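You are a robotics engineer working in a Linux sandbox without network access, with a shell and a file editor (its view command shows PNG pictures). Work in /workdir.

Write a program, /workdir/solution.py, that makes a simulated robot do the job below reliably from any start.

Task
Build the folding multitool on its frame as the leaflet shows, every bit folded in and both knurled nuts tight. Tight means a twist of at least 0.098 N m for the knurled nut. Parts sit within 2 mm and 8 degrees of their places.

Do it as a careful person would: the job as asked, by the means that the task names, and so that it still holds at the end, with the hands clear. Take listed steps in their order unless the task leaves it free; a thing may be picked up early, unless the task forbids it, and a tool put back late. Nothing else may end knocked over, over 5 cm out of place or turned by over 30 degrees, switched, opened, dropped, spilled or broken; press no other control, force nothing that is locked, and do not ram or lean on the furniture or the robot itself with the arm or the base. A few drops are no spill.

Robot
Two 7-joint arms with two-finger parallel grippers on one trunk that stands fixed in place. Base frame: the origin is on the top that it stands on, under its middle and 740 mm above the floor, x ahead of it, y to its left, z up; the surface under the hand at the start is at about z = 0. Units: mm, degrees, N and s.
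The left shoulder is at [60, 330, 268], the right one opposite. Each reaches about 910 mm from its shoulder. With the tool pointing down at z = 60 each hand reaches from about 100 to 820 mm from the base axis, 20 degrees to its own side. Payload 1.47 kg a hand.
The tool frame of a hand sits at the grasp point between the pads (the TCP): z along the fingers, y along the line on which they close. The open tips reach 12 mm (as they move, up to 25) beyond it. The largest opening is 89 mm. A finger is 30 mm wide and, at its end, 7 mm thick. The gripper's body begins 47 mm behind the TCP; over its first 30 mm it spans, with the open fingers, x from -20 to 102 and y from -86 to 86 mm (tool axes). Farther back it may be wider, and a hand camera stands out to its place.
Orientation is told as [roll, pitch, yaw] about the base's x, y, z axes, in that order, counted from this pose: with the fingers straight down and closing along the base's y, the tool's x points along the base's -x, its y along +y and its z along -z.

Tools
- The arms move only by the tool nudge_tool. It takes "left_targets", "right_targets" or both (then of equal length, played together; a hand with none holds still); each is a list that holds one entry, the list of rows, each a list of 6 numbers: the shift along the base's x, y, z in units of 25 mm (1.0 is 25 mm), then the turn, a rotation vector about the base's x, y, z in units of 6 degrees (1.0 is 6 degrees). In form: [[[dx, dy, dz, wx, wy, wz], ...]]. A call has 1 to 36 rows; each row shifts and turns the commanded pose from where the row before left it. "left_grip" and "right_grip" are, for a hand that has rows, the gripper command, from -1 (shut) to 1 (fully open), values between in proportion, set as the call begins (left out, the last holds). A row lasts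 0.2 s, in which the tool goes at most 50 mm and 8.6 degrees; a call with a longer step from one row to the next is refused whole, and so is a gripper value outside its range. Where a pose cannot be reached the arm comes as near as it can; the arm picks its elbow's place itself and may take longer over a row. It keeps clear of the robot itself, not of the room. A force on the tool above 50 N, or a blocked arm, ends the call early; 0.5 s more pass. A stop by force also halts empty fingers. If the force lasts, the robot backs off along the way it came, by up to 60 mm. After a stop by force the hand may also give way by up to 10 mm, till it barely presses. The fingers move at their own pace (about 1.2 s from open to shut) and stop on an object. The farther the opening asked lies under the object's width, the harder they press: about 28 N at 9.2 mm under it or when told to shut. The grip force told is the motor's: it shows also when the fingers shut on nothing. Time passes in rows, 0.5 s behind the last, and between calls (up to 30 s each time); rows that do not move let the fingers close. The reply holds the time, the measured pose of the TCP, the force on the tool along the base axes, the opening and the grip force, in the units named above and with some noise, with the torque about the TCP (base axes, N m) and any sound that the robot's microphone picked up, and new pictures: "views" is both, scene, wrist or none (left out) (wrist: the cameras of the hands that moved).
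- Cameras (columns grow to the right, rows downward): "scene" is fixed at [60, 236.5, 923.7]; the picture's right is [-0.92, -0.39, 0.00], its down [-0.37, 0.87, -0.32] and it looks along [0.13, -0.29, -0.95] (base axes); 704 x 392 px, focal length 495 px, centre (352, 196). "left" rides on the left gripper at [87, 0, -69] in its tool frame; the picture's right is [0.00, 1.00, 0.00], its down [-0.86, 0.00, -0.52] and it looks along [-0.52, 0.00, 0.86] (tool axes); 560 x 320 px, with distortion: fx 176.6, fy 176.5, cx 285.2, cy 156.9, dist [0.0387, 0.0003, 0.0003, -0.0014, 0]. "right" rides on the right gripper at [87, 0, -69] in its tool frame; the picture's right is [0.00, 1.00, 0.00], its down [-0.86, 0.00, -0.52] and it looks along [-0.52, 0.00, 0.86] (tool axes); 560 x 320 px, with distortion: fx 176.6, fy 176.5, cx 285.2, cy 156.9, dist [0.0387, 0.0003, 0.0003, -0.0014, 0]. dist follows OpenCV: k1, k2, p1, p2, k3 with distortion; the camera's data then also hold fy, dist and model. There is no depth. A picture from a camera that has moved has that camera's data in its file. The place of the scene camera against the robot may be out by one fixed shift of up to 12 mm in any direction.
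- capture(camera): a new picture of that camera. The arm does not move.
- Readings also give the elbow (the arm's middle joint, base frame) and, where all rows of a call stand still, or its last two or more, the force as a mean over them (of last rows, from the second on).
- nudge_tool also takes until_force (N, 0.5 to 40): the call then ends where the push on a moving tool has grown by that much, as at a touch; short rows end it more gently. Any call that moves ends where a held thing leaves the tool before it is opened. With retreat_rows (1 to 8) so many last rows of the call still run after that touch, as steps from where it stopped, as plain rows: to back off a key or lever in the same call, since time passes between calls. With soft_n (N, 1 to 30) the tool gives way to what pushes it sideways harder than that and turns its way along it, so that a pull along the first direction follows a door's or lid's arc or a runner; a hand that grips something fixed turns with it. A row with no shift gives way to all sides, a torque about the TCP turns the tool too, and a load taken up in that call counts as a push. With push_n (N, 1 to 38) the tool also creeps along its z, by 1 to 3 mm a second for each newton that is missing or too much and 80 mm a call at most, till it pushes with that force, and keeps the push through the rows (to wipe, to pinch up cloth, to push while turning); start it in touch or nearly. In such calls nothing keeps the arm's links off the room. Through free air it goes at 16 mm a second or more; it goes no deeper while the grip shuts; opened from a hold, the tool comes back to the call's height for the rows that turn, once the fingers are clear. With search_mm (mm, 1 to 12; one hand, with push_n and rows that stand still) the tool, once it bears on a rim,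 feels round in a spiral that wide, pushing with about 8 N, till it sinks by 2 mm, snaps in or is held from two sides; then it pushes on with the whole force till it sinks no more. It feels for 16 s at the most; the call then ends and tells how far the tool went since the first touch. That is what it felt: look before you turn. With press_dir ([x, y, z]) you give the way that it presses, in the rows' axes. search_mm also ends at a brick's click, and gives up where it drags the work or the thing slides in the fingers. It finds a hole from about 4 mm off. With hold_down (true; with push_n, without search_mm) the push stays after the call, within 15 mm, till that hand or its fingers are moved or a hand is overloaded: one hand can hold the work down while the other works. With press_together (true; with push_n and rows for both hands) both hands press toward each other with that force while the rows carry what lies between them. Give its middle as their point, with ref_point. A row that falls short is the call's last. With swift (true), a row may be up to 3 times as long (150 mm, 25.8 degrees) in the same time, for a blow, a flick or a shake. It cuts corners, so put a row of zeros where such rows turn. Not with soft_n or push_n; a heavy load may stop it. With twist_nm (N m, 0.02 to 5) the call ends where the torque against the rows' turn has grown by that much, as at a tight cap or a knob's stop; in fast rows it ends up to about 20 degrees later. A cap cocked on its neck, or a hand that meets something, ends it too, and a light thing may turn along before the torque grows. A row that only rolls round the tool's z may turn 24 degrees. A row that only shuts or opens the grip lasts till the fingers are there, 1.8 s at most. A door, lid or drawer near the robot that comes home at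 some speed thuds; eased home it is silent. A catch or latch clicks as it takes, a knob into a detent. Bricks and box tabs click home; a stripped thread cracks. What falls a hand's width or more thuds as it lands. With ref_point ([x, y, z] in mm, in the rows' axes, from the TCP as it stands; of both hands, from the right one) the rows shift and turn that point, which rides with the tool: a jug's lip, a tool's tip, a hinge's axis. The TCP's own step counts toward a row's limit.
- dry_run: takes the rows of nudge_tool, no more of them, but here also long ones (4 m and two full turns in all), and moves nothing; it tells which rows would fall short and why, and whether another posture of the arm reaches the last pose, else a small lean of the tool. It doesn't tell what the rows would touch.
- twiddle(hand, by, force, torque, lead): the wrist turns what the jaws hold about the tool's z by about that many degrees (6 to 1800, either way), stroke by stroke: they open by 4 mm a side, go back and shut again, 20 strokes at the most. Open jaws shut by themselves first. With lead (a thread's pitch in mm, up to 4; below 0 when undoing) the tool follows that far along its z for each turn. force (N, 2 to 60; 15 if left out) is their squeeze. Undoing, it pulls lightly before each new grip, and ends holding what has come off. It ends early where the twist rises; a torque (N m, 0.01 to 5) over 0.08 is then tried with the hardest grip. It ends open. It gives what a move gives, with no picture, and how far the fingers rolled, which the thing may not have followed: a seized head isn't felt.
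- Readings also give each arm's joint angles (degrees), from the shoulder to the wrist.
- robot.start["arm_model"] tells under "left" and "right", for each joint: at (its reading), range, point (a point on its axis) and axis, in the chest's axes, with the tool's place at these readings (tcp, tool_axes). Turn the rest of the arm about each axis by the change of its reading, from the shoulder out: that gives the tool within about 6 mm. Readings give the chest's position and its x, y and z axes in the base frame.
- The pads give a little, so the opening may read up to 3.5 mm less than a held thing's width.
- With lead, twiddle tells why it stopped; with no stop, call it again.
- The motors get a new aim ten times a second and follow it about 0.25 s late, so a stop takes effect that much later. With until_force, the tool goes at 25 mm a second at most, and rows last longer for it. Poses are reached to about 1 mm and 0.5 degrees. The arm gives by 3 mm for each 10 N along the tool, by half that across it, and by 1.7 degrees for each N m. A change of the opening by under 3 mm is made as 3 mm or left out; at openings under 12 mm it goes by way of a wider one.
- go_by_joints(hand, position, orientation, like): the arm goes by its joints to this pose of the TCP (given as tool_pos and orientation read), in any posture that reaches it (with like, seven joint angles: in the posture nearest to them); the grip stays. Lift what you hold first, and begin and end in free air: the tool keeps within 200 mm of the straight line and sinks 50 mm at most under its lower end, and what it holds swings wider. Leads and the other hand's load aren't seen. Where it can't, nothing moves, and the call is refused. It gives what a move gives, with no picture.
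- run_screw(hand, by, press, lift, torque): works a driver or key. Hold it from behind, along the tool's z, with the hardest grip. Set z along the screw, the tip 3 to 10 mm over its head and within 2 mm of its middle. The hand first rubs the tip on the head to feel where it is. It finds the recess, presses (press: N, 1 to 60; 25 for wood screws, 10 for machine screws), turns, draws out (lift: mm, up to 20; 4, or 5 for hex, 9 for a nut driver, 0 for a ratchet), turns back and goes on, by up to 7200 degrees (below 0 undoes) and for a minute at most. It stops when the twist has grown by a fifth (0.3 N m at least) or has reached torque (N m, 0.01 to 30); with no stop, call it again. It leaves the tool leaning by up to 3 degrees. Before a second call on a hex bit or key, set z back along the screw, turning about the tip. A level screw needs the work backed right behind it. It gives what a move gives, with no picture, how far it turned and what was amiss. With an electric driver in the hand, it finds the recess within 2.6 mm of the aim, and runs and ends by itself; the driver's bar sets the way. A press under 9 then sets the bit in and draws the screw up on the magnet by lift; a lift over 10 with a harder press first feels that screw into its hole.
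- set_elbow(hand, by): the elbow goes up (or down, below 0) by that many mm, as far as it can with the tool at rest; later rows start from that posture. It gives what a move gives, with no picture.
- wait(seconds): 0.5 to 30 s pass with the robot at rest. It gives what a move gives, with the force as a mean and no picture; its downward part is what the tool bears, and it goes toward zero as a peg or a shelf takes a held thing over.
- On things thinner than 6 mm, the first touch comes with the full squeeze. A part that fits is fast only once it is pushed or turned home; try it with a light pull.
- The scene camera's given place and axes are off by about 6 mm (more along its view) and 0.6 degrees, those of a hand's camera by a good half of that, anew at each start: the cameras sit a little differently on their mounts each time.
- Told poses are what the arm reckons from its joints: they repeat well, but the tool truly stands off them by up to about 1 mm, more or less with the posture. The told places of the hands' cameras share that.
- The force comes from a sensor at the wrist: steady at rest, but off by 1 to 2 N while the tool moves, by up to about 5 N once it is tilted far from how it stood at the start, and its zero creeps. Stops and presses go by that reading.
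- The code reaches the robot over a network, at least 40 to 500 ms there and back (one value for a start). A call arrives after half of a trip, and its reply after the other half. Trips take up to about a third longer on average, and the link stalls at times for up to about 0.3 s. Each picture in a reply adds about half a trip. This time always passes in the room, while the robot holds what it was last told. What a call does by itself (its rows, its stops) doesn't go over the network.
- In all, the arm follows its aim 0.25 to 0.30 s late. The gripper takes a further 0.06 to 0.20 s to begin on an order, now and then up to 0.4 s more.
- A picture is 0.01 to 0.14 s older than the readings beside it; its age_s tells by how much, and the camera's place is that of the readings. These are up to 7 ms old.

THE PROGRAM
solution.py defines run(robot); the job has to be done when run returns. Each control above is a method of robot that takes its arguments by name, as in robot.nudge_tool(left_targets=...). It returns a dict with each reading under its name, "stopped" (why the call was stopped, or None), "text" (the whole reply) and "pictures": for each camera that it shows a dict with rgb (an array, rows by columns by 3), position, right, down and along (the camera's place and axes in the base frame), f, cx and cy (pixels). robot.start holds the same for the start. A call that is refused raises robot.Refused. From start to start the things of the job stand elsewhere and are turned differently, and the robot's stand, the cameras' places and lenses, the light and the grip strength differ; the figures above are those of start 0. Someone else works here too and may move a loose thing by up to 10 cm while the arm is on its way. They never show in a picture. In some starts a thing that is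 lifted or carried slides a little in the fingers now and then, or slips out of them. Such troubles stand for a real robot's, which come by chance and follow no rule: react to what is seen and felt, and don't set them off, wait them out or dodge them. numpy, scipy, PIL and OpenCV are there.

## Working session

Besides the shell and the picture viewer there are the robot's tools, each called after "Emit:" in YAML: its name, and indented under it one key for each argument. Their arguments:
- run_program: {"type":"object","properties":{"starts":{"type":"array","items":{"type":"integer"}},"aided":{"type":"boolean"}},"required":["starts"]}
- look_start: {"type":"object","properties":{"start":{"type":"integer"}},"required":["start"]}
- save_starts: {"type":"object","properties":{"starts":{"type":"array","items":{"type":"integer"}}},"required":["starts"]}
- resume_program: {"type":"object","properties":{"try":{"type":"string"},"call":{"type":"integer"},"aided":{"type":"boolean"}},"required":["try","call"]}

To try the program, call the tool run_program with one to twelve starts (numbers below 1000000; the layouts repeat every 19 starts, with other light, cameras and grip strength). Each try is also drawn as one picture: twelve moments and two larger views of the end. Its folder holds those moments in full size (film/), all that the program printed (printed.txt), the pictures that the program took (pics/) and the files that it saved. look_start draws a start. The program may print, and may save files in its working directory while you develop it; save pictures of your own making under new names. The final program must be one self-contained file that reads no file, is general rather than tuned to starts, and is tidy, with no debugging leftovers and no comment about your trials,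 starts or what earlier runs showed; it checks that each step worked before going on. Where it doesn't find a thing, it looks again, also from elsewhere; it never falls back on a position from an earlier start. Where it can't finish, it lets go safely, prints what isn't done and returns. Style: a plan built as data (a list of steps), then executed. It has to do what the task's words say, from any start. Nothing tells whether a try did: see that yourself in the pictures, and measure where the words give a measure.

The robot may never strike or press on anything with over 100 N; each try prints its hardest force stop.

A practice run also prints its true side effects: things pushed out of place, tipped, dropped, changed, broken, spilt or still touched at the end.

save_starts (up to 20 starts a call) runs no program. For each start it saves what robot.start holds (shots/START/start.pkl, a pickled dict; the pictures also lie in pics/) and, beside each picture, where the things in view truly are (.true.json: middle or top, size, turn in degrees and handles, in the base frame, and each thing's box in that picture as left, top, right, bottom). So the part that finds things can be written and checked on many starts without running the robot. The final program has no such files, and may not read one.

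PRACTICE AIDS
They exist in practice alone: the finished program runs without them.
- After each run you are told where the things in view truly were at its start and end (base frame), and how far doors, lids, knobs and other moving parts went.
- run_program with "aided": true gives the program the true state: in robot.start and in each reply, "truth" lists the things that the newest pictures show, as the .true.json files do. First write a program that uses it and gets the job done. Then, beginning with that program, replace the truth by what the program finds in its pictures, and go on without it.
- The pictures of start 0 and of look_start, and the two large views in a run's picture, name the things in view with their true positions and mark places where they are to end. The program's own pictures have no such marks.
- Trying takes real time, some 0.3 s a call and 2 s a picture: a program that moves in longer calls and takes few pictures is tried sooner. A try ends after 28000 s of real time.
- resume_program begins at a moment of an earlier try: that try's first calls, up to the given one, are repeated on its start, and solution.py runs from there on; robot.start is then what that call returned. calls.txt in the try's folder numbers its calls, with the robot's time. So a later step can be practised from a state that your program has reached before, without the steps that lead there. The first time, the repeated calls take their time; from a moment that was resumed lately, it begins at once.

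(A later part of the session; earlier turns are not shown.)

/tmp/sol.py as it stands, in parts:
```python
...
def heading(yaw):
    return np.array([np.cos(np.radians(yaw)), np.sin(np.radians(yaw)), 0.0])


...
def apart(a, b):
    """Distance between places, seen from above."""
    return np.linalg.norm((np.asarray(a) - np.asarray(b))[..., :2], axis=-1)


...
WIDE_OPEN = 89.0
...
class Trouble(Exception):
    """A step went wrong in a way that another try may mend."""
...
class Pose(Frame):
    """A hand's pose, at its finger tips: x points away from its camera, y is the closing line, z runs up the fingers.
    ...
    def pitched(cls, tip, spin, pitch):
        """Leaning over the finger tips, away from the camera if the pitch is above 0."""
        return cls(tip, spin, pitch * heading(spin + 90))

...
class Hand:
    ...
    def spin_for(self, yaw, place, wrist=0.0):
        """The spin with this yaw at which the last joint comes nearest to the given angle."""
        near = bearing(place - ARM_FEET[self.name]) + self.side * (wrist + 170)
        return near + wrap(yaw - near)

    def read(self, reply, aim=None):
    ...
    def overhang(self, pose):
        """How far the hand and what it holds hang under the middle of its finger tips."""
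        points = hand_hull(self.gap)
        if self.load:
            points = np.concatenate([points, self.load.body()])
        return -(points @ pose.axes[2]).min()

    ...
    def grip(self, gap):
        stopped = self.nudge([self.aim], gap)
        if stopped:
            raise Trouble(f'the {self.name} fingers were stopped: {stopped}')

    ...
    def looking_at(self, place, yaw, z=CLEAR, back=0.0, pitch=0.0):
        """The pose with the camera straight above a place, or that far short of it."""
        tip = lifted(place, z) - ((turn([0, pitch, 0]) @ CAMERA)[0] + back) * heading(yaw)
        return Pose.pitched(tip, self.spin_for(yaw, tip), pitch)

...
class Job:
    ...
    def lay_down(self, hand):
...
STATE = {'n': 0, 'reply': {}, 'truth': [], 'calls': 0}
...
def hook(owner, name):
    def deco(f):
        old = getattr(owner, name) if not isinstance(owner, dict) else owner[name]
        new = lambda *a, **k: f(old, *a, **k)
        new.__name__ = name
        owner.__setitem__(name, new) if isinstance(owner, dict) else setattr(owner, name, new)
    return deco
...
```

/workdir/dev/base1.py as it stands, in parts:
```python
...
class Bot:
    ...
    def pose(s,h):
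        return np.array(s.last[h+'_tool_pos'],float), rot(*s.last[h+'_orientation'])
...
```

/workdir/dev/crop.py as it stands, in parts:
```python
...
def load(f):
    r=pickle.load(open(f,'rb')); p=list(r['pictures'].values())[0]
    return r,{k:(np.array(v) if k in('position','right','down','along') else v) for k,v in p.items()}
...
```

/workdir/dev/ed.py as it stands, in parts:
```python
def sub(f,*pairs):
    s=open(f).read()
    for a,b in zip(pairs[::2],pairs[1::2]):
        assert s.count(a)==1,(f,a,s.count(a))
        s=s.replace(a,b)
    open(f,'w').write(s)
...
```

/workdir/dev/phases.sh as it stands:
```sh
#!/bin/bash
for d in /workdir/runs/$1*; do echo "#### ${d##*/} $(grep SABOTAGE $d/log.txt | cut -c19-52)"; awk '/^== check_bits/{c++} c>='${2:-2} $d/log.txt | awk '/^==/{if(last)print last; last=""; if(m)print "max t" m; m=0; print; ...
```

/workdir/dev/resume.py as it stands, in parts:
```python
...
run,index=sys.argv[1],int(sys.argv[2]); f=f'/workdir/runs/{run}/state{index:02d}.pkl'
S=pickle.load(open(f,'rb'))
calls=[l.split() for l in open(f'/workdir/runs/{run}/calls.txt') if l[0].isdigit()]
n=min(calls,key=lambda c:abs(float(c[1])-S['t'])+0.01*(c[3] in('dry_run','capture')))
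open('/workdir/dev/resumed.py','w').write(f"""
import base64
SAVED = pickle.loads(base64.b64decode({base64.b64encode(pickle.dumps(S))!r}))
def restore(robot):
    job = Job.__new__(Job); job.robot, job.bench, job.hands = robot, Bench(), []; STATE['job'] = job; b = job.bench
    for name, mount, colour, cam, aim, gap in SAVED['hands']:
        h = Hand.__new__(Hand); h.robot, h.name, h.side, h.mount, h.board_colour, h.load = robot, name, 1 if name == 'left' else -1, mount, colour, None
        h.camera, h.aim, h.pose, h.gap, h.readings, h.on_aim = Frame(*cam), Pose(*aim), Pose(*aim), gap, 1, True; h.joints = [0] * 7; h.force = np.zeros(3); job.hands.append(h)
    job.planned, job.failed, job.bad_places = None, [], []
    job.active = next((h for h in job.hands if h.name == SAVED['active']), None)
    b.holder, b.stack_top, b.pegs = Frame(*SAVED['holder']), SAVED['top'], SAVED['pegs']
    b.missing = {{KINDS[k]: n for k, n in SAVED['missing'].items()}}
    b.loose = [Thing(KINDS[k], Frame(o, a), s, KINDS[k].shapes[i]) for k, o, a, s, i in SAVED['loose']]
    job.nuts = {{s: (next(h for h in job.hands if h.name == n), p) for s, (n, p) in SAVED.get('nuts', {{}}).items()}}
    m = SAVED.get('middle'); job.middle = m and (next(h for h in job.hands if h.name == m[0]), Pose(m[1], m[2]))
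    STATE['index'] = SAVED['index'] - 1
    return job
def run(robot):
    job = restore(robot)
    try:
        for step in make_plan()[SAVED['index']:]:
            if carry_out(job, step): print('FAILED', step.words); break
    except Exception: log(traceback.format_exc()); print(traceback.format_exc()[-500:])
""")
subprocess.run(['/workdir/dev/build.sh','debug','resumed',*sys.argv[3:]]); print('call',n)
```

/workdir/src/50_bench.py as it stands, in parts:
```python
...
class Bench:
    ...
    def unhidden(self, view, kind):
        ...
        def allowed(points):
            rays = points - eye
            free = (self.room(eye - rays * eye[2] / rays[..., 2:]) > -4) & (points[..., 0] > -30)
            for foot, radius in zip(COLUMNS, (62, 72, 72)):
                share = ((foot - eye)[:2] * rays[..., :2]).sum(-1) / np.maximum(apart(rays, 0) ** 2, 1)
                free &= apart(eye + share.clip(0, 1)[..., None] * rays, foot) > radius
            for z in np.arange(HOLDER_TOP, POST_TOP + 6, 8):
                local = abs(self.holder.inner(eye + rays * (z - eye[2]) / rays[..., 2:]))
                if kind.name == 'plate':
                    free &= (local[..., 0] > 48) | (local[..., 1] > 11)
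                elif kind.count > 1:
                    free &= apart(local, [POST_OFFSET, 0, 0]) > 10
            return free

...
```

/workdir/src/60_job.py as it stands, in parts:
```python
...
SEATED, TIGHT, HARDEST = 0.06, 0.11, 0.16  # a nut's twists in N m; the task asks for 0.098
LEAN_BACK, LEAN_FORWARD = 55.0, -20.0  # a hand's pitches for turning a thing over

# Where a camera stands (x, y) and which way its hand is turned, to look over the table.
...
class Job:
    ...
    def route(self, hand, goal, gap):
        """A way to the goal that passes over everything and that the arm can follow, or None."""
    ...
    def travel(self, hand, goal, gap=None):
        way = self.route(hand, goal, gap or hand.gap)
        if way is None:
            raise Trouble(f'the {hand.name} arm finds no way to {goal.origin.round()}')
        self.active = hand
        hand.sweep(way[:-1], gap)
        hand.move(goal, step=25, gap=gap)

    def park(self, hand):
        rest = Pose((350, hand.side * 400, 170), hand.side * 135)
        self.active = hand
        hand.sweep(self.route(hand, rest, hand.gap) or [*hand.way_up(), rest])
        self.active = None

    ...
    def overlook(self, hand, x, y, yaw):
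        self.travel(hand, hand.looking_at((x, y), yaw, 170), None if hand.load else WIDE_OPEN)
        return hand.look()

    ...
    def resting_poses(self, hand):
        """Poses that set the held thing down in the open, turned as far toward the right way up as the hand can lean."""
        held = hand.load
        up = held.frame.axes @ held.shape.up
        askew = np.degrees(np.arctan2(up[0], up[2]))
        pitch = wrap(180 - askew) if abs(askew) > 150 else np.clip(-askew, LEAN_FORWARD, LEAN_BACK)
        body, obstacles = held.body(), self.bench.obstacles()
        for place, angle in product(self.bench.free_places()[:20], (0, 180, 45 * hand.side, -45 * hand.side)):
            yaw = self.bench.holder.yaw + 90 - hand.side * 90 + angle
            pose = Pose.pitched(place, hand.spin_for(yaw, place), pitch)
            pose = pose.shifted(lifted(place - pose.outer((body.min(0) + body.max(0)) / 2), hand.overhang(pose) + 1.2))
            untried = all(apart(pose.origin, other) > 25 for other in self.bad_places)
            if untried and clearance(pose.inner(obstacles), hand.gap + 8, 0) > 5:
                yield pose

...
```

```bash
cd /workdir; awk '/^== start_nut -1/{c++} c>=1' runs/041_start104/log.txt | sed -E 's/ F \[[^]]*\] M \[[^]]*\]//' | awk '/^== start_nut/{n++} n<=3' | grep -vE '^  NOREACH' | cut -c1-190 | awk '/^    [lr] t/{last=$0; k++; next} {if(last){print last; last=""} print}' | head -60; echo; awk '/^== start_nut -1/{c++} c>=4' runs/041_start104/log.txt | head -8 | cut -c1-330
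```

```text
== start_nut -1
    l t1089 [349.5 401.4 169.2] 135.0 [ 0.4 -0.1] g 0.0 20.1 E [-57, 329, 542] J [-4, -33, -8, 152, -6, 61, -54] 
GRASP right [  16.03 -115.69    6.  ] -127 lean 0 gap 27 cost 3.0 True
    r t1100 [ -60.5 -156.9   75.6] -151.8 [-0.1  0.2] g 27.1 0.0 E [123, -502, 503] J [114, -48, 14, 176, 14, 51, 87] 
  view 81
    r t1103 [  16.  -116.5   75.7] -127.4 [ 0.1 -0.2] g 27.1 0.2 E [99, -493, 514] J [103, -44, -1, 175, -2, 49, 50] 
  view 82
MEAS nut 0 True 1.89 [   8.22 -116.27   10.5 ] y0.0 t0.0 [81, 82] TRUE [8.0, -117.0, 5.0] y162.0 t0
GRASP right [   8.22 -116.27    1.5 ] -131 lean 0 gap 27 cost -0.9 True
    r t1116 [   7.6 -116.1    0.5] -130.9 [0.1 0. ] g 0.0 20.0 E [72, -386, 560] J [103, -21, 1, 179, 1, 22, 54] 
TROUBLE the fingers missed the nut
== recover the fingers missed the nut
    r t1120 [   8.2 -116.    75.5] -130.9 [0.1 0. ] g 7.9 0.0 E [99, -490, 516] J [104, -44, 0, 175, 0, 48, 55] 
== start_nut -1
GRASP right [   8.22 -116.27    1.5 ] -146 lean 0 gap 27 cost 2.3 True
    r t1124 [ -77.7 -130.4   75.9] -170.9 [-0.1  0.1] g 26.9 0.0 E [88, -468, 530] J [108, -38, 20, 171, 16, 46, 104] 
  view 83
    r t1127 [   8.2 -116.1   75.6] -146.1 [-0.1 -0.1] g 26.9 0.1 E [90, -491, 517] J [102, -44, 3, 175, 2, 48, 68] 
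  view 84
MEAS nut 0 False 1.89 [   8.22 -116.27   10.5 ] y0.0 t0.0 [83, 84] TRUE [-21.0, -191.0, 5.0] y166.0 t0
TROUBLE the nut is not where it was seen
== recover the nut is not where it was seen
    r t1131 [   8.2 -116.3   81.6] -146.1 [0. 0.] g 34.8 0.0 E [91, -496, 513] J [101, -45, 3, 174, 2, 50, 68] 
== start_nut -1
TROUBLE the right arm finds no way to [290.  63. 170.]
== recover the right arm finds no way to [290.  63. 170.]

== start_nut -1
TROUBLE the right arm finds no way to [290.  63. 170.]
== recover the right arm finds no way to [290.  63. 170.]
    r t1136 [   8.4 -116.6   87.9] -146.1 [-0.1 -0.1] F [0.8, 0.4, -0.6] M [-0.06, 0.11, 0.02] g 50.9 0.0 E [92, -501, 510] J [101, -46, 3, 174, 3, 52, 68] 
    r t1138 [   8.2 -116.7   93.4] -146.1 [0. 0.] F [0.8, 0.3, -0.7] M [-0.05, 0.12, 0.02] g 50.9 0.0 E [92, -505, 507] J [101, -47, 3, 173, 3, 54, 68] 
    r t1139 [   8.2 -116.7   93.3] -146.1 [-0.1 -0.1] F [0.7, 0.3, -0.7] M [-0.05, 0.11, 0.02] g 50.9 0.1 E [92, -505, 507] J [101, -47, 3, 173, 3, 54, 68] 
== start_nut -1
TROUBLE the right arm finds no way to [290.  63. 170.]
```

```bash
cd /workdir && awk '/^== thread orange/{c++} c>=1' runs/041_start101/log.txt | grep -E '^==|MEAS|GRASP|TROUBLE|LETGO' | grep -v recover | sed -E 's/orange bit //; s/ +/ /g' | cut -c1-130 | head -50
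```

```text
== thread 1 4
GRASP left [300.91 242.61 14.5 ] 90 lean 0 gap 25 cost 1.7 True
MEAS 0 True 1.89 [300.43 239.44 26. ] y-90.5 t0.0 [55, 56] TRUE [300.0, 213.0, 24.0] y-90.0 t0
GRASP left [300.43 239.44 20.5 ] 90 lean 0 gap 25 cost -2.3 True
TROUBLE the slipped out of the fingers
== thread 1 4
GRASP left [319.52 222.31 14.5 ] 230 lean 0 gap 20 cost 5.9 True
MEAS 0 True 1.59 [327.28 232.99 14. ] y-118.8 t0.0 [62, 63] TRUE [314.0, 210.0, 21.0] y-116.0 t79
GRASP left [324.38 227.74 10.2 ] 61 lean 0 gap 20 cost 10.4 True
MEAS 0 True 1.61 [327.8 236.41 14. ] y-117.2 t0.0 [64, 65] TRUE [314.0, 210.0, 21.0] y-116.0 t79
GRASP left [322.77 226.62 10.2 ] 63 lean 0 gap 20 cost 10.9 True
TROUBLE the fingers do not get down beside the orange bit
== thread 1 4
GRASP left [322.77 226.62 10.2 ] 243 lean 0 gap 20 cost 19.0 True
MEAS 0 True 1.63 [324.54 233.87 14. ] y-115.9 t0.0 [66, 67] TRUE [313.0, 211.0, 21.0] y-115.0 t90
GRASP left [314.47 213.19 10.2 ] 64 lean 0 gap 13 cost 30.3 False
MEAS 0 True 1.52 [325.11 234.18 14. ] y-115.4 t0.0 [68, 69] TRUE [313.0, 211.0, 21.0] y-115.0 t90
GRASP left [315.25 213.4 10.2 ] 65 lean 0 gap 13 cost 26.3 False
LETGO foot 10.2 F [0.5, -0.2, 0.2]
GRASP left [398.99 18.96 10.2 ] 90 lean 0 gap 25 cost 6.0 True
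MEAS 0 True 1.57 [398.76 16.44 14. ] y-90.0 t0.0 [70, 71] TRUE [399.0, -10.0, 14.0] y-90.0 t90
GRASP left [398.76 16.44 10.2 ] 90 lean 0 gap 25 cost 3.0 True
LETGO foot 10.5 F [0.7, -0.2, 0.2]
GRASP left [417.71 11.55 10.2 ] 45 lean 0 gap 25 cost 5.3 True
MEAS 0 True 1.56 [417.6 12.25 14. ] y-135.6 t0.0 [72, 73] TRUE [399.0, -7.0, 14.0] y-135.0 t90
GRASP left [417.6 12.25 10.2 ] 44 lean 0 gap 25 cost 2.3 True
LETGO foot 9.7 F [0.5, -0.3, 0.3]
GRASP left [417.6 11.55 10.2 ] 46 lean 0 gap 25 cost 5.3 True
MEAS 0 True 1.51 [417.1 12.49 14. ] y-134.7 t0.0 [74, 75] TRUE [399.0, -7.0, 14.0] y-135.0 t90
GRASP left [417.1 12.49 10.2 ] 45 lean 0 gap 25 cost 2.3 True
LETGO foot 10.2 F [0.4, -0.1, 0.1]
GRASP left [417.42 11.97 10.2 ] 45 lean 0 gap 25 cost 5.3 True
MEAS 0 True 1.55 [417.4 11.51 14. ] y-134.9 t0.0 [76, 77] TRUE [399.0, -7.0, 14.0] y-134.0 t90
GRASP left [417.4 11.51 10.2 ] 45 lean 0 gap 25 cost 2.3 True
TROUBLE the slipped out of the fingers
== thread 1 4
GRASP left [415.22 12.43 14.5 ] 40 lean 0 gap 25 cost 4.7 True
MEAS 0 True 1.60 [418.53 13.63 14. ] y-135.8 t0.0 [83, 84] TRUE [398.0, -6.0, 14.0] y-135.0 t90
GRASP left [418.53 13.63 10.2 ] 44 lean 0 gap 25 cost 2.3 True
LETGO foot 9.8 F [0.9, -0.3, 0.0]
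GRASP right [415.3 -32.02 10.2 ] -90 lean 0 gap 25 cost 5.4 True
MEAS 0 True 1.63 [413.61 -30.51 14. ] y90.6 t0.0 [85, 86] TRUE [415.0, -4.0, 14.0] y90.0 t90
GRASP right [413.61 -30.51 10.2 ] -89 lean 0 gap 25 cost 1.4 True
LETGO foot 10.4 F [-0.4, -0.7, -0.6]
GRASP right [417.66 -24.46 10.2 ] -45 lean 0 gap 25 cost 5.2 True
MEAS 0 True 1.64 [417.44 -23.95 14. ] y134.6 t0.0 [87, 88] TRUE [400.0, -6.0, 14.0] y134.0 t90
GRASP right [417.44 -23.95 10.2 ] -45 lean 0 gap 25 cost 2.2 True
LETGO foot 9.8 F [-0.6, -0.8, -0.5]
GRASP right [417.47 -24.17 10.2 ] -45 lean 0 gap 25 cost 5.3 True
MEAS 0 True 1.66 [417.87 -24.07 14. ] y134.9 t0.0 [89, 90] TRUE [400.0, -6.0, 14.0] y135.0 t90
```

```bash
cd /workdir && for s in 106 99; do echo "## $s"; grep STOCK runs/041_start$s/log.txt | head -1 | grep -o "('nut.*"; awk '/^== start_nut -1/{c++} c>=1' runs/041_start$s/log.txt | awk '/^== tighten/{exit} {print}' | grep -E '^==|MEAS|GRASP|TROUBLE|LETGO|STOCK|NOREACH|UNWIND' | grep -v recover | sed -E 's/ +/ /g' | cut -c1-200 | awk '/NOREACH/{n++; if(n>3)next} !/NOREACH/{if(n>3)print "  ("n" noreach)"; n=0} {print}' | head -32; done; grep -B8 -m2 "LETGO orange" runs/041_start101/log.txt | grep -o " g [0-9.]* [0-9.]*" | tr '\n' ' '
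```

```text
## 106
('nut', 0.95, 234, -85), ('nut', 0.79, 153, -328), ('nut', 0.27, 258, -22)]
== start_nut -1
 NOREACH left 3 [ 153. -329. 6.] -44 [0. 0. 0.] left hand would fall short: row 7, 8 (row 7: the arm would meet the robot's body; short by 59.0 mm and 14.0 degrees; no clear posture reaches the last p
 NOREACH left 3 [ 159. -329. 6.] 181 [ 0. -0. 0.] left hand would fall short: row 7, 8 (row 7: the arm would meet the other arm; short by 51.0 mm and 3.0 degrees; no clear posture reaches the last pos
 NOREACH right 3 [ 147. -335. 13.] -134 [-23. 22. -0.] right hand would fall short: row 3 (row 3: the arm would meet the robot's body; short by 27.0 mm and 0.0 degrees; no clear posture reaches the la
  (77 noreach)
TROUBLE the nut lies out of reach
== start_nut -1
STOCK [('nut', 0.47, 255, -19), ('nut', 0.39, 152, -329)]
GRASP left [255.92 -19.06 29.8 ] 90 lean 0 gap 27 cost 130.8 False
MEAS nut 0 False 0.47 [255.92 -19.06 15. ] y0.0 t0.0 [75, 76] TRUE [260.0, 32.0, 64.0] y-82.0 t0
TROUBLE the nut is not where it was seen
== start_nut -1
STOCK [('nut', 0.39, 153, -329), ('nut', 0.21, 257, -18)]
STOCK [('nut', 0.39, 154, -333), ('nut', 0.21, 257, -18)]
 NOREACH left 5 [ 154. -333. 6.] 178 [-0. -0. 0.] left hand would fall short: row 10, 11 (row 10: the arm would meet the other arm; short by 81.0 mm and 0.0 degrees; no clear posture reaches the last 
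 NOREACH left 3 [ 154. -333. 6.] -47 [0. 0. 0.] left hand would fall short: row 5, 6 (row 5: the arm would meet the robot's body; short by 91.0 mm and 8.0 degrees; no clear posture reaches the last po
 NOREACH right 3 [ 148. -339. 13.] -137 [-22. 23. -0.] right hand would fall short: row 3 (row 3: the arm would meet the robot's body; short by 55.0 mm and 0.0 degrees; no clear posture reaches the la
  (7 noreach)
GRASP right [ 145.14 -332.8 13.25] -182 lean -32 gap 27 cost 23.2 False
MEAS nut 0 True 1.86 [ 149.37 -332.51 10.5 ] y0.0 t0.0 [89, 90] TRUE [150.0, -332.0, 5.0] y1.0 t0
 NOREACH left 5 [ 155. -333. 2.] 178 [-0. -0. 0.] left hand would fall short: row 9, 10 (row 9: the arm would meet the other arm; short by 59.0 mm and 0.0 degrees; no clear posture reaches the last po
 NOREACH right 3 [ 140. -332. 9.] -182 [ 1. 32. -0.] right hand would fall short: row 3 (row 3: the arm would meet the robot's body; short by 29.0 mm and 0.0 degrees; no clear posture reaches the last
 NOREACH right 3 [ 143. -339. 9.] -137 [-22. 23. -0.] right hand would fall short: row 3 (row 3: the arm would meet the robot's body; short by 57.0 mm and 0.0 degrees; no clear posture reaches the las
  (21 noreach)
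GRASP right [ 144.39 -331.02 13.09] -17 lean 55 gap 27 cost 25.0 False
MEAS nut 0 True 1.93 [ 149.52 -332.22 10.5 ] y0.0 t0.0 [91, 92] TRUE [150.0, -332.0, 5.0] y1.0 t0
 NOREACH left 5 [ 156. -332. 2.] 179 [-0. -0. 0.] left hand would fall short: row 9, 10 (row 9: the arm would meet the other arm; short by 48.0 mm and 0.0 degrees; no clear posture reaches the last po
 NOREACH right 3 [ 143. -339. 9.] -136 [-22. 23. -0.] right hand would fall short: row 3 (row 3: the arm would meet the robot's body; short by 58.0 mm and 0.0 degrees; no clear posture reaches the las
 NOREACH right 3 [ 148. -324. 10.] -76 [39. 9. 0.] right hand would fall short: row 4 (row 4: the arm would meet the robot's body; short by 72.0 mm and 0.0 degrees; no clear posture reaches the last p
  (21 noreach)
GRASP right [ 144.32 -332.09 13.09] -1 lean 55 gap 27 cost 25.2 False
UNWIND right [ 168. -18. -108. 114. -20. 61. -22.] [ 168. -18. -108. 114. -20. 61. -22.]
## 99
('nut', 0.8, 178, 42), ('nut', 0.72, 433, -292), ('nut', 0.51, 292, -208)]
== start_nut -1
GRASP right [ 433.99 -292.97 9.8 ] -90 lean 0 gap 27 cost 16.6 False
MEAS nut 0 True 1.81 [ 431.67 -293.82 19.5 ] y0.0 t0.0 [80, 81] TRUE [432.0, -294.0, 14.0] y58.0 t0
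GRASP right [ 431.67 -293.82 10.5 ] -90 lean 0 gap 27 cost -0.1 True
TROUBLE the fingers missed the nut
== start_nut -1
GRASP right [ 431.67 -293.82 10.5 ] -105 lean 0 gap 27 cost 3.2 True
MEAS nut 0 False 1.81 [ 431.67 -293.82 19.5 ] y0.0 t0.0 [82, 83] TRUE [410.0, -200.0, 14.0] y-46.0 t0
TROUBLE the nut is not where it was seen
== start_nut -1
GRASP right [ 292.99 -208.97 9.8 ] -90 lean 0 gap 27 cost 16.5 False
MEAS nut 0 False 0.51 [ 292.99 -208.97 15. ] y0.0 t0.0 [84, 85] TRUE [410.0, -200.0, 14.0] y-46.0 t0
TROUBLE the nut is not where it was seen
== start_nut -1
STOCK [('nut', 0.76, 411, -200), ('nut', 0.16, 312, -47)]
GRASP right [ 411.39 -200.25 9.8 ] -75 lean 0 gap 27 cost 17.8 False
MEAS nut 0 True 1.84 [ 409.08 -199.83 19.5 ] y0.0 t0.0 [91, 92] TRUE [410.0, -200.0, 14.0] y-46.0 t0
GRASP right [ 409.08 -199.83 10.5 ] -75 lean 0 gap 27 cost 0.8 True
 g 13.2 0.1  g 5.0 25.8  g 5.0 24.7  g 5.0 24.8  g 5.0 25.6  g 5.0 25.0  g 5.0 25.4  g 5.0 25.8  g 24.8 0.0  g 5.3 25.4  g 5.3 25.9  g 5.3 25.7  g 5.3 25.7  g 5.3 26.0  g 5.3 26.0  g 5.3 26.2 
```

```bash
cd /workdir && awk '/^== start_nut -1/{c++} c==1' runs/041_start106/log.txt | grep -E 'NOREACH right' | sed -E 's/ +/ /g; s/right hand would fall short: //; s/the arm would meet //; s/\. / /g' | awk '{k=$0; sub(/.*\] -?[0-9]+ \[/,"",k)} {print}' | cut -c15-190 | awk 'NR%2==1' | head -34; awk '/^== start_nut -1/{c++} c==1' runs/041_start106/log.txt | grep -E '^    r' | tail -1 | cut -c1-200
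```

```text
 3 [ 147 -335 13.] -134 [-23 22 -0.] row 3 (row 3: the robot's body; short by 27.0 mm and 0.0 degrees; no clear posture reaches the last pose from here)
 3 [ 145 -334 13.] -149 [-16 28 -0.] row 3 (row 3: the robot's body; short by 27.0 mm and 0.0 degrees; no clear posture reaches the last pose from here)
 3 [ 149 -322 15.] -59 [34 20 0.] row 4 (row 4: the robot's body; short by 17.0 mm and 0.0 degrees; no clear posture reaches the last pose from here)
 3 [ 147 -323 15.] -44 [28 29 0.] row 4 (row 4: the robot's body; short by 19.0 mm and 0.0 degrees; no clear posture reaches the last pose from here)
 3 [ 145 -324 13.] -209 [16 28 -0.] row 4 (row 4: the robot's body; short by 27.0 mm and 0.0 degrees; no clear posture reaches the last pose from here)
 3 [ 147 -322 13.] -224 [22 23 -0.] row 4 (row 4: the robot's body; short by 27.0 mm and 0.0 degrees; no clear posture reaches the last pose from here)
 3 [ 153 -324 18.] -89 [55 1 0.] row 5 (row 5: the robot's body; short by 30.0 mm and 0.0 degrees; no clear posture reaches the last pose from here)
 3 [ 152 -324 18.] -74 [53 15 0.] row 5 (row 5: the robot's body; short by 13.0 mm and 0.0 degrees; no clear posture reaches the last pose from here)
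 3 [ 150 -325 18.] -44 [38 39 0.] row 6 (row 6: the robot's body; short by 8.0 mm and 0.0 degrees; no clear posture reaches the last pose from here; it does with the tool turne
 3 [ 149 -326 18.] -29 [27 48 0.] row 6 (row 6: the robot's body; short by 6.0 mm and 0.0 degrees; no clear posture reaches the last pose from here; it does with the tool turne
 3 [ 148 -328 18.] -14 [14 53 0.] row 6 (row 6: the robot's body; short by 6.0 mm and 0.0 degrees; no clear posture reaches the last pose from here; it does with the tool turne
 3 [ 148 -335 15.] -314 [-29 28 0.] row 6 (row 6: the robot's body; short by 19.0 mm and 0.0 degrees; no clear posture reaches the last pose from here)
 3 [ 145 -331 15.] -344 [-11 38 0.] row 7 (row 7: the robot's body; short by 17.0 mm and 0.0 degrees; no clear posture reaches the last pose from here)
 3 [ 152 -334 18.] -284 [-53 14 0.] row 7 (row 7: the robot's body; short by 12.0 mm and 0.0 degrees; no clear posture reaches the last pose from here)
 3 [ 150 -333 18.] -314 [-39 38 0.] row 8 (row 8: the robot's body; short by 6.0 mm and 0.0 degrees; no clear posture reaches the last pose from here; it does with the tool tur
 3 [ 148 -330 18.] -344 [-15 53 0.] row 8 (row 8: the robot's body; short by 6.0 mm and 0.0 degrees; no clear posture reaches the last pose from here; it does with the tool tur
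 3 [ 149 -337 13.] -119 [-28 16 -0.] row 3 (row 3: the robot's body; short by 26.0 mm and 0.0 degrees; no clear posture reaches the last pose from here)
    r t959 [ 349.7 -400.3  169.3] -135.2 [0. 0.] F [0.4, 0.0, 0.0] M [0.01, 0.07, -0.02] g 0.0 16.9 E [-61, -356, 539] J [5, -34, -17, 152, -11, 61, -49] 
```

```bash
cd /workdir && python3 - <<'E'
import sys; sys.path.insert(0,'dev')
from ed import *
sub('src/50_bench.py',"if kind.name == 'plate':","if kind.name in ('plate', 'nut'):")
sub('src/60_job.py','''        way = self.route(hand, goal, gap or hand.gap)
        if way is None:
            raise Trouble(f'the {hand.name} arm finds no way to {goal.origin.round()}')
''','''        way = self.route(hand, goal, gap or hand.gap)
        if way is None:
            self.park(hand)
            way = self.route(hand, goal, gap or hand.gap)
        if way is None:
            raise Trouble(f'the {hand.name} arm finds no way to {goal.origin.round()}')
''','''        self.travel(hand, hand.looking_at((x, y), yaw, 170), None if hand.load else WIDE_OPEN)
''','''        self.travel(hand, hand.looking_at((x, y), yaw, 170))
        if not hand.load and hand.gap < WIDE_OPEN - 3:
            hand.grip(WIDE_OPEN)
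''','''        """Poses that set the held thing down in the open, turned as far toward the right way up as the hand can lean."""
''','''        """Poses that set the held thing down in the open, turned as far toward the right way up as the hand can lean.

        A thing that is held by its faces has stood on edge; the hand also rolls then, so that it falls flat.
        """
''','''        body, obstacles = held.body(), self.bench.obstacles()
''','''        roll, drop = (TOPPLE, 3.4) if abs(hand.gap - held.kind.shape.thick) < 1.5 else (0, 1.2)
        body, obstacles = held.body(), self.bench.obstacles()
''','''            pose = Pose.pitched(place, hand.spin_for(yaw, place), pitch)
''','''            pose = Pose(place, hand.spin_for(yaw, place), pitch * heading(yaw + 90) + roll * heading(yaw))
''','hand.overhang(pose) + 1.2))','hand.overhang(pose) + drop))',
'''LEAN_BACK, LEAN_FORWARD = 55.0, -20.0  # a hand's pitches for turning a thing over
''','''LEAN_BACK, LEAN_FORWARD, TOPPLE = 55.0, -20.0, 35.0  # a hand's pitches and its roll for turning a thing over
''')
E
cat > dev/resume2.py <<'E'
import sys,pickle,base64,subprocess
# usage: resume2.py RUN:INDEX[:TIME] ... [-- exp]
args=sys.argv[1:]; extra=args[args.index('--')+1:] if '--' in args else []; args=args[:args.index('--')] if '--' in args else args
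A=[]
for a in args:
    run,index,*t=a.split(':'); S=pickle.load(open(f'/workdir/runs/{run}/state{int(index):02d}.pkl','rb')); t=float(t[0]) if t else S['t']
    calls=[l.split() for l in open(f'/workdir/runs/{run}/calls.txt') if l[0].isdigit()]
    n=min(calls,key=lambda c:abs(float(c[1])-t)+0.01*(c[3] in('dry_run','capture'))); S['t']=float(n[1]); A.append(S); print(run,'call',n[:5])
s=open('/workdir/dev/resume.py').read(); body=s[s.index('def restore'):s.index('""")')].replace('{{','{').replace('}}','}')
body=body.replace("    STATE['index'] = SAVED['index'] - 1\n","    STATE['index'] = SAVED['index'] - 1\n    reply = robot.wait(seconds=0.5)\n    for h in job.hands: h.read(reply)\n    if SAVED.get('act'): job.active = next(h for h in job.hands if h.name == SAVED['act'])\n")
body=body.replace("    job = restore(robot)\n","    global SAVED\n    SAVED = min(ALL, key=lambda S: abs(S['t'] - robot.start['t']))\n    job = restore(robot)\n    job.active = min(job.hands, key=lambda h: apart(h.pose.origin, (350, 400 * h.side)) < 10)\n")
open('/workdir/dev/resumed.py','w').write(f"\nimport base64\nALL = pickle.loads(base64.b64decode({base64.b64encode(pickle.dumps(A))!r}))\n"+body)
subprocess.run(['/workdir/dev/build.sh','debug','resumed',*extra])
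E
awk '/^== thread orange/{c++} c==2' runs/041_start101/log.txt | grep -E '^    [lr] t' | head -1 | cut -c1-60;  awk '/^== recover the orange bit slipped/{c++} c==1' runs/041_start101/log.txt | awk '/^== thread/{exit} /^    [lr] t/{l=$0} END{print l}' | cut -c1-60
```

```text
    r t904 [ 350.1 -400.3  170. ] -135.1 [0.2 0.2] F [-0.4, 
    r t899 [ 289.2 -317.   169.9] -89.9 [-0.2  0.2] F [-0.2,
```

```bash
cd /workdir && python3 dev/resume2.py 041_start101:14:899 041_start104:22:1131
```

```text
041_start101 call ['571', '899.3', 's', 'nudge_tool']
041_start104 call ['849', '1131.4', 's', 'nudge_tool']
```

Emit:
resume_program:
  try: "041_start101"
  call: 571
  aided: true

```text
start 101: the program crashed; ended at 901 s after 1 calls; force stops 0; side effects: none; picture: runs/042_start101/film.png
truly, at the start (base frame, mm): blue hex bit middle [355.0, 214.0, 24.0], turned -90.0 degrees; brass spacer middle [245.0, -115.0, 24.0], turned -90.0 degrees; green star bit middle [300.0, 114.0, 24.0], turned -90.0 degrees; brass spacer middle [245.0, -160.0, 24.0], turned -90.0 degrees; red hex bit middle [245.0, 213.0, 24.0], turned -90.0 degrees; brass spacer middle [245.0, -205.0, 24.0], turned -90.0 degrees; purple cross bit middle [410.0, 114.0, 24.0], turned -90.0 degrees; brass spacer middle [293.0, -115.0, 24.0], turned -90.0 degrees; orange hex bit middle [300.0, 214.0, 24.0], turned -90.0 degrees; brass spacer middle [293.0, -160.0, 24.0], turned -90.0 degrees; black side plate middle [405.0, -165.0, 23.0], turned -90.0 degrees; knurled nut middle [231.0, 42.0, 14.0], turned 29.0 degrees; knurled nut middle [178.0, -268.0, 5.0], turned 71.0 degrees; multitool leaflet middle [601.0, -35.0, 133.0], turned -89.0 degrees; multitool frame middle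 [310.0, -5.0, 45.0], turned -90.0 degrees; multitool job board middle [335.0, -5.0, 14.0], turned -90.0 degrees
truly, at the end (base frame, mm): blue hex bit middle [310.0, 5.0, 33.0], turned -90.0 degrees; brass spacer middle [310.0, 32.0, 37.0], turned -77.0 degrees; green star bit middle [311.0, -15.0, 39.0], turned 90.0 degrees; brass spacer middle [310.0, 32.0, 47.0], turned -81.0 degrees; red hex bit middle [311.0, 6.0, 43.0], turned -88.0 degrees; brass spacer middle [245.0, -205.0, 24.0], turned -90.0 degrees; purple cross bit middle [311.0, -15.0, 48.0], turned 90.0 degrees; brass spacer middle [311.0, -42.0, 35.0], turned -81.0 degrees; orange hex bit middle [314.0, 210.0, 21.0], turned -116.0 degrees; brass spacer middle [321.0, -18.0, 33.0], turned -100.0 degrees; black side plate middle [405.0, -165.0, 23.0], turned -90.0 degrees; knurled nut middle [231.0, 42.0, 14.0], turned 29.0 degrees; knurled nut middle [178.0, -268.0, 5.0], turned 71.0 degrees; multitool frame middle [310.0, -5.0, 47.0], turned -89.0 degrees; multitool job board middle [335.0, -5.0, 14.0], turned -90.0 degrees; multitool leaflet middle [601.0, -35.0, 133.0], turned -89.0 degrees
Traceback (most recent call last):
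  File "solution.py", line 1743, in run
    job.active = min(job.hands, key=lambda h: apart(h.pose.origin, (350, 400 * h.side)) < 10)
                 ~~~^^^^^^^^^^^^^^^^^^^^^^^^^^^^^^^^^^^^^^^^^^^^^^^^^^^^^^^^^^^^^^^^^^^^^^^^^
  File "solution.py", line 1743, in <lambda>
    job.active = min(job.hands, key=lambda h: apart(h.pose.origin, (350, 400 * h.side)) < 10)
                                              ~~~~~^^^^^^^^^^^^^^^^^^^^^^^^^^^^^^^^^^^^
  File "solution.py", line 40, in apart
    return np.linalg.norm((np.asarray(a) - np.asarray(b))[..., :2], axis=-1)
                           ~~~~~~~~~~~~~~^~~~~~~~~~~~~~~
ValueError: operands could not be broadcast together with shapes (3,) (2,)
```

Emit:
resume_program:
  try: "041_start104"
  call: 849
  aided: true

```text
start 104: the program crashed; ended at 1133 s after 1 calls; force stops 0; side effects: none; picture: runs/043_start104/film.png
truly, at the start (base frame, mm): blue hex bit middle [305.0, 164.0, 24.0], turned -90.0 degrees; brass spacer middle [195.0, -165.0, 24.0], turned -90.0 degrees; green star bit middle [250.0, 63.0, 24.0], turned -90.0 degrees; brass spacer middle [195.0, -210.0, 24.0], turned -90.0 degrees; red hex bit middle [195.0, 163.0, 24.0], turned -90.0 degrees; brass spacer middle [195.0, -255.0, 24.0], turned -90.0 degrees; purple cross bit middle [360.0, 64.0, 24.0], turned -90.0 degrees; brass spacer middle [243.0, -165.0, 24.0], turned -90.0 degrees; orange hex bit middle [250.0, 163.0, 24.0], turned -90.0 degrees; brass spacer middle [243.0, -210.0, 24.0], turned -90.0 degrees; black side plate middle [355.0, -215.0, 23.0], turned -90.0 degrees; multitool leaflet middle [545.0, -35.0, 133.0], turned -89.0 degrees; multitool frame middle [260.0, -55.0, 45.0], turned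 -90.0 degrees; multitool job board middle [285.0, -55.0, 14.0], turned -90.0 degrees
truly, at the end (base frame, mm): blue hex bit middle [260.0, -45.0, 32.0], turned -91.0 degrees; purple cross bit middle [261.0, -66.0, 47.0], turned 89.0 degrees; black side plate middle [260.0, -55.0, 57.0], turned -90.0 degrees; knurled nut middle [-21.0, -191.0, 5.0], turned 166.0 degrees; multitool frame middle [260.0, -55.0, 45.0], turned -90.0 degrees; multitool job board middle [285.0, -55.0, 14.0], turned -90.0 degrees
Traceback (most recent call last):
  File "solution.py", line 1743, in run
    job.active = min(job.hands, key=lambda h: apart(h.pose.origin, (350, 400 * h.side)) < 10)
                 ~~~^^^^^^^^^^^^^^^^^^^^^^^^^^^^^^^^^^^^^^^^^^^^^^^^^^^^^^^^^^^^^^^^^^^^^^^^^
  File "solution.py", line 1743, in <lambda>
    job.active = min(job.hands, key=lambda h: apart(h.pose.origin, (350, 400 * h.side)) < 10)
                                              ~~~~~^^^^^^^^^^^^^^^^^^^^^^^^^^^^^^^^^^^^
  File "solution.py", line 40, in apart
    return np.linalg.norm((np.asarray(a) - np.asarray(b))[..., :2], axis=-1)
                           ~~~~~~~~~~~~~~^~~~~~~~~~~~~~~
ValueError: operands could not be broadcast together with shapes (3,) (2,)
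```

```bash
cd /workdir && sed -i 's/(350, 400 \* h.side))/(350, 400 * h.side, 0))/' dev/resume2.py && cat > dev/exp15.py <<'E'

@hook(Job, 'pick')
def _(old, j, kind):
    hand = old(j, kind)
    if 'orange' in kind.name: print('PICKED', hand.gap); j.lay_down(hand); raise SystemExit
    return hand
E
python3 dev/resume2.py 041_start101:14:899 041_start104:22:1131 -- exp15
```

```text
041_start101 call ['571', '899.3', 's', 'nudge_tool']
041_start104 call ['849', '1131.4', 's', 'nudge_tool']
```

Emit:
resume_program:
  try: "041_start104"
  call: 849
  aided: true

```text
start 104: the program ran to its end; ended at 1526 s after 225 calls; force stops 0; side effects: none; picture: runs/044_start104/film.png
truly, at the start (base frame, mm): blue hex bit middle [305.0, 164.0, 24.0], turned -90.0 degrees; brass spacer middle [195.0, -165.0, 24.0], turned -90.0 degrees; green star bit middle [250.0, 63.0, 24.0], turned -90.0 degrees; brass spacer middle [195.0, -210.0, 24.0], turned -90.0 degrees; red hex bit middle [195.0, 163.0, 24.0], turned -90.0 degrees; brass spacer middle [195.0, -255.0, 24.0], turned -90.0 degrees; purple cross bit middle [360.0, 64.0, 24.0], turned -90.0 degrees; brass spacer middle [243.0, -165.0, 24.0], turned -90.0 degrees; orange hex bit middle [250.0, 163.0, 24.0], turned -90.0 degrees; brass spacer middle [243.0, -210.0, 24.0], turned -90.0 degrees; black side plate middle [355.0, -215.0, 23.0], turned -90.0 degrees; multitool leaflet middle [545.0, -35.0, 133.0], turned -89.0 degrees; multitool frame middle [260.0, -55.0, 45.0], turned -90.0 degrees; multitool job board middle [285.0, -55.0, 14.0], turned -90.0 degrees
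truly, at the end (base frame, mm): blue hex bit middle [260.0, -45.0, 32.0], turned -91.0 degrees; black side plate middle [260.0, -55.0, 57.0], turned -89.0 degrees; knurled nut middle [260.0, -92.0, 64.0], turned 130.0 degrees; multitool frame middle [260.0, -55.0, 45.0], turned -90.0 degrees; multitool job board middle [285.0, -55.0, 14.0], turned -90.0 degrees; multitool leaflet middle [545.0, -35.0, 133.0], turned -89.0 degrees
start a nut on the right post: the nut is not where it was seen
```

Emit:
resume_program:
  try: "041_start101"
  call: 571
  aided: true

```text
start 101: the program ran to its end; ended at 1424 s after 346 calls; force stops 0; side effects: none; picture: runs/045_start101/film.png
truly, at the start (base frame, mm): blue hex bit middle [355.0, 214.0, 24.0], turned -90.0 degrees; brass spacer middle [245.0, -115.0, 24.0], turned -90.0 degrees; green star bit middle [300.0, 114.0, 24.0], turned -90.0 degrees; brass spacer middle [245.0, -160.0, 24.0], turned -90.0 degrees; red hex bit middle [245.0, 213.0, 24.0], turned -90.0 degrees; brass spacer middle [245.0, -205.0, 24.0], turned -90.0 degrees; purple cross bit middle [410.0, 114.0, 24.0], turned -90.0 degrees; brass spacer middle [293.0, -115.0, 24.0], turned -90.0 degrees; orange hex bit middle [300.0, 214.0, 24.0], turned -90.0 degrees; brass spacer middle [293.0, -160.0, 24.0], turned -90.0 degrees; black side plate middle [405.0, -165.0, 23.0], turned -90.0 degrees; knurled nut middle [231.0, 42.0, 14.0], turned 29.0 degrees; knurled nut middle [178.0, -268.0, 5.0], turned 71.0 degrees; multitool leaflet middle [601.0, -35.0, 133.0], turned -89.0 degrees; multitool frame middle [310.0, -5.0, 45.0], turned -90.0 degrees; multitool job board middle [335.0, -5.0, 14.0], turned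 -90.0 degrees
truly, at the end (base frame, mm): blue hex bit middle [309.0, 5.0, 32.0], turned -90.0 degrees; green star bit middle [310.0, -15.0, 36.0], turned 90.0 degrees; brass spacer middle [309.0, 32.0, 47.0], turned -81.0 degrees; red hex bit middle [310.0, 5.0, 42.0], turned -88.0 degrees; brass spacer middle [245.0, -205.0, 24.0], turned -90.0 degrees; purple cross bit middle [310.0, -16.0, 46.0], turned 90.0 degrees; brass spacer middle [310.0, -42.0, 32.0], turned -81.0 degrees; orange hex bit middle [400.0, -5.0, 12.0], turned 135.0 degrees; brass spacer middle [320.0, -18.0, 32.0], turned -101.0 degrees; black side plate middle [405.0, -164.0, 23.0], turned -90.0 degrees; knurled nut middle [230.0, 42.0, 14.0], turned 29.0 degrees; knurled nut middle [178.0, -268.0, 5.0], turned 71.0 degrees; multitool job board middle [334.0, -5.0, 14.0], turned -90.0 degrees; multitool frame middle [309.0, -5.0, 45.0], turned -89.0 degrees; multitool leaflet middle [601.0, -35.0, 133.0], turned -89.0 degrees
put the orange bit on the left post: the fingers do not get down beside the orange bit
put the orange bit on the left post: the fingers do not get down beside the orange bit
put the orange bit on the left post: the orange bit slipped out of the fingers
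put the orange bit on the left post: the fingers do not get down beside the orange bit
put the orange bit on the left post: the fingers do not get down beside the orange bit
put the orange bit on the left post: the fingers do not get down beside the orange bit
put the orange bit on the left post: the fingers do not get down beside the orange bit
PICKED 13.5
```

```bash
cd /workdir && grep -E '^==|MEAS|GRASP|TROUBLE|LETGO|STOCK' runs/045_start101/log.txt | grep -v recover | sed -E 's/orange bit //; s/ +/ /g' | cut -c1-130 | head -50; grep -B3 'do not get down' runs/045_start101/log.txt | sed -E 's/E \[.*\] J \[[^]]*\]//' | grep -E "touch|push|force" | cut -c1-150 | head -6; echo; grep -E '^==|MEAS|GRASP|TROUBLE|LETGO|STOCK' runs/044_start104/log.txt | cut -c1-130 | head -14
```

```text
== thread 1 4
GRASP left [300.91 242.61 14.5 ] 90 lean 0 gap 25 cost 1.7 True
MEAS 0 True 1.56 [328.09 233.17 14. ] y-120.2 t0.0 [1, 2] TRUE [314.0, 210.0, 21.0] y-116.0 t79
GRASP left [325.07 227.98 10.2 ] 60 lean 0 gap 25 cost 6.0 True
TROUBLE the fingers do not get down beside the orange bit
== thread 1 4
GRASP left [325.07 227.98 10.2 ] 240 lean 0 gap 25 cost 11.0 True
MEAS 0 True 1.64 [323.64 233.13 14. ] y-115.7 t0.0 [3, 4] TRUE [314.0, 211.0, 21.0] y-115.0 t90
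GRASP left [321.04 227.72 10.2 ] 244 lean 0 gap 25 cost 7.5 True
TROUBLE the fingers do not get down beside the orange bit
== thread 1 4
GRASP right [321.04 227.72 10.2 ] 64 lean 0 gap 25 cost 11.8 True
MEAS 0 True 1.59 [323.02 232.45 26. ] y-115.9 t0.0 [5, 6] TRUE [313.0, 211.0, 21.0] y-115.0 t90
GRASP right [323.02 232.45 20.5 ] 64 lean 0 gap 20 cost 5.0 True
TROUBLE the slipped out of the fingers
STOCK [('oran', 0.51, 321, 231), ('oran', 0.29, 314, 22)]
== thread 1 4
GRASP left [321.68 231.08 14.5 ] 70 lean 0 gap 25 cost 5.8 True
MEAS 0 True 1.55 [324.02 232.94 14. ] y-117.8 t0.0 [12, 13] TRUE [311.0, 210.0, 21.0] y-117.0 t90
GRASP right [321.22 227.63 10.2 ] -118 lean 0 gap 25 cost 16.7 True
MEAS 0 True 1.67 [322.03 231.97 14. ] y-117.8 t0.0 [14, 15] TRUE [311.0, 210.0, 21.0] y-117.0 t90
GRASP right [322.03 231.97 10.2 ] -118 lean 0 gap 20 cost 11.7 True
TROUBLE the fingers do not get down beside the orange bit
== thread 1 4
GRASP left [316.91 222.24 10.2 ] 62 lean 0 gap 25 cost 12.0 True
MEAS 0 True 1.56 [324.01 233.45 14. ] y-117.1 t0.0 [16, 17] TRUE [311.0, 210.0, 21.0] y-117.0 t90
GRASP right [319. 223.66 10.2 ] 63 lean 0 gap 25 cost 16.9 True
MEAS 0 True 1.59 [323.75 233.54 14. ] y-118.0 t0.0 [18, 19] TRUE [311.0, 210.0, 21.0] y-117.0 t90
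GRASP right [318.59 223.83 10.2 ] 62 lean 0 gap 25 cost 12.3 True
TROUBLE the fingers do not get down beside the orange bit
== thread 1 4
GRASP right [318.59 223.83 10.2 ] -118 lean 0 gap 25 cost 16.3 True
MEAS 0 True 1.68 [321.68 231.24 14. ] y-117.8 t0.0 [20, 21] TRUE [311.0, 210.0, 21.0] y-117.0 t90
GRASP left [316.54 221.52 10.2 ] 62 lean 0 gap 25 cost 12.0 True
MEAS 0 True 1.58 [324.05 234.37 14. ] y-117.1 t0.0 [22, 23] TRUE [311.0, 210.0, 21.0] y-117.0 t90
GRASP left [321.32 229.03 10.2 ] 63 lean 0 gap 25 cost 20.1 True
TROUBLE the fingers do not get down beside the orange bit
== thread 1 4
GRASP left [321.32 229.03 10.2 ] 243 lean 0 gap 25 cost 28.2 True
MEAS 0 True 1.63 [322.32 232.1 14. ] y-117.6 t0.0 [24, 25] TRUE [311.0, 210.0, 21.0] y-117.0 t90
GRASP left [325.1 237.42 10.2 ] 62 lean 0 gap 20 cost 12.1 True
MEAS 0 True 1.57 [323.16 232.91 14. ] y-117.3 t0.0 [26, 27] TRUE [311.0, 210.0, 21.0] y-117.0 t90
GRASP right [318.12 223.14 10.2 ] -117 lean 0 gap 25 cost 17.2 True
MEAS 0 True 1.69 [321.66 231.79 14. ] y-117.8 t0.0 [28, 29] TRUE [311.0, 210.0, 21.0] y-117.0 t90
GRASP left [324.46 237.1 10.2 ] 62 lean 0 gap 20 cost 12.4 True
TROUBLE the fingers do not get down beside the orange bit
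== thread 1 4
GRASP left [316.53 222.06 10.2 ] 62 lean 0 gap 25 cost 11.5 True
MEAS 0 True 1.54 [322.62 233.43 14. ] y-117.2 t0.0 [30, 31] TRUE [310.0, 210.0, 21.0] y-117.0 t90
GRASP left [325.36 238.76 10.2 ] 243 lean 0 gap 20 cost 16.2 True
    l t928 [325.5 227.8  16.4] 59.9 [ 0.1 -0.1] F [0.5, -0.1, 0.1] M [0.03, 0.06, 0.01] g 25.1 0.0  stopped in row 4 (left hand): the force on the too
    l t964 [321.6 228.   16.7] 244.3 [ 0.  -0.1] F [1.5, -1.5, 0.4] M [0.0, 0.02, 0.01] g 25.1 0.0  stopped in row 6 (left hand): the force on the too
    r t1100 [321.7 231.9  17.4] -117.9 [0.1 0. ] F [-0.2, -1.0, 0.7] M [0.07, -0.03, 0.0] g 20.1 0.1  stopped in row 5 (right hand): the force on the 
    r t1158 [318.7 223.5  16.8] 62.2 [0.  0.2] F [-0.7, -1.2, 0.2] M [0.08, -0.06, 0.01] g 24.8 0.1  stopped in row 5 (right hand): the force on the t
    l t1212 [321.5 229.1  16.6] 62.6 [-0.1  0.3] F [0.7, -0.2, 0.9] M [0.02, 0.08, -0.01] g 24.8 0.0  stopped in row 5 (left hand): the force on the t
    l t1293 [324.6 236.9  12.6] 62.3 [0. 0.] F [0.6, -0.1, 0.3] M [0.03, 0.1, 0.0] g 20.8 0.1  stopped in row 6 (left hand): the force on the tool cha

== start_nut -1
GRASP right [  16.03 -115.69    6.  ] -127 lean 0 gap 27 cost 2.0 True
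MEAS nut 0 False 0.74 [  16.03 -115.69   15.  ] y0.0 t0.0 [1, 2] TRUE [-21.0, -191.0, 5.0] y166.0 t0
TROUBLE the nut is not where it was seen
== recover the nut is not where it was seen
== start_nut -1
STOCK [('nut', 0.72, -11, -187), ('nut', 0.19, 275, -43)]
GRASP right [ -11.81 -197.87   10.43] -94 lean -20 gap 27 cost 20.5 False
MEAS nut 0 True 1.84 [ -20.77 -191.45   10.5 ] y0.0 t0.0 [8, 9] TRUE [-21.0, -191.0, 5.0] y166.0 t0
GRASP right [ -26.08 -200.73    5.93] -120 lean -20 gap 27 cost 19.8 False
LETGO nut foot 9.2 F [0.5, -0.6, -1.0]
GRASP right [349.93 -54.59  10.5 ] -90 lean 0 gap 27 cost 3.2 True
MEAS nut 0 True 1.86 [349.29 -53.81  19.5 ] y0.0 t0.0 [10, 11] TRUE [349.0, -54.0, 14.0] y150.0 t0
GRASP right [349.29 -53.81  10.5 ] -90 lean 0 gap 27 cost 0.2 True
```

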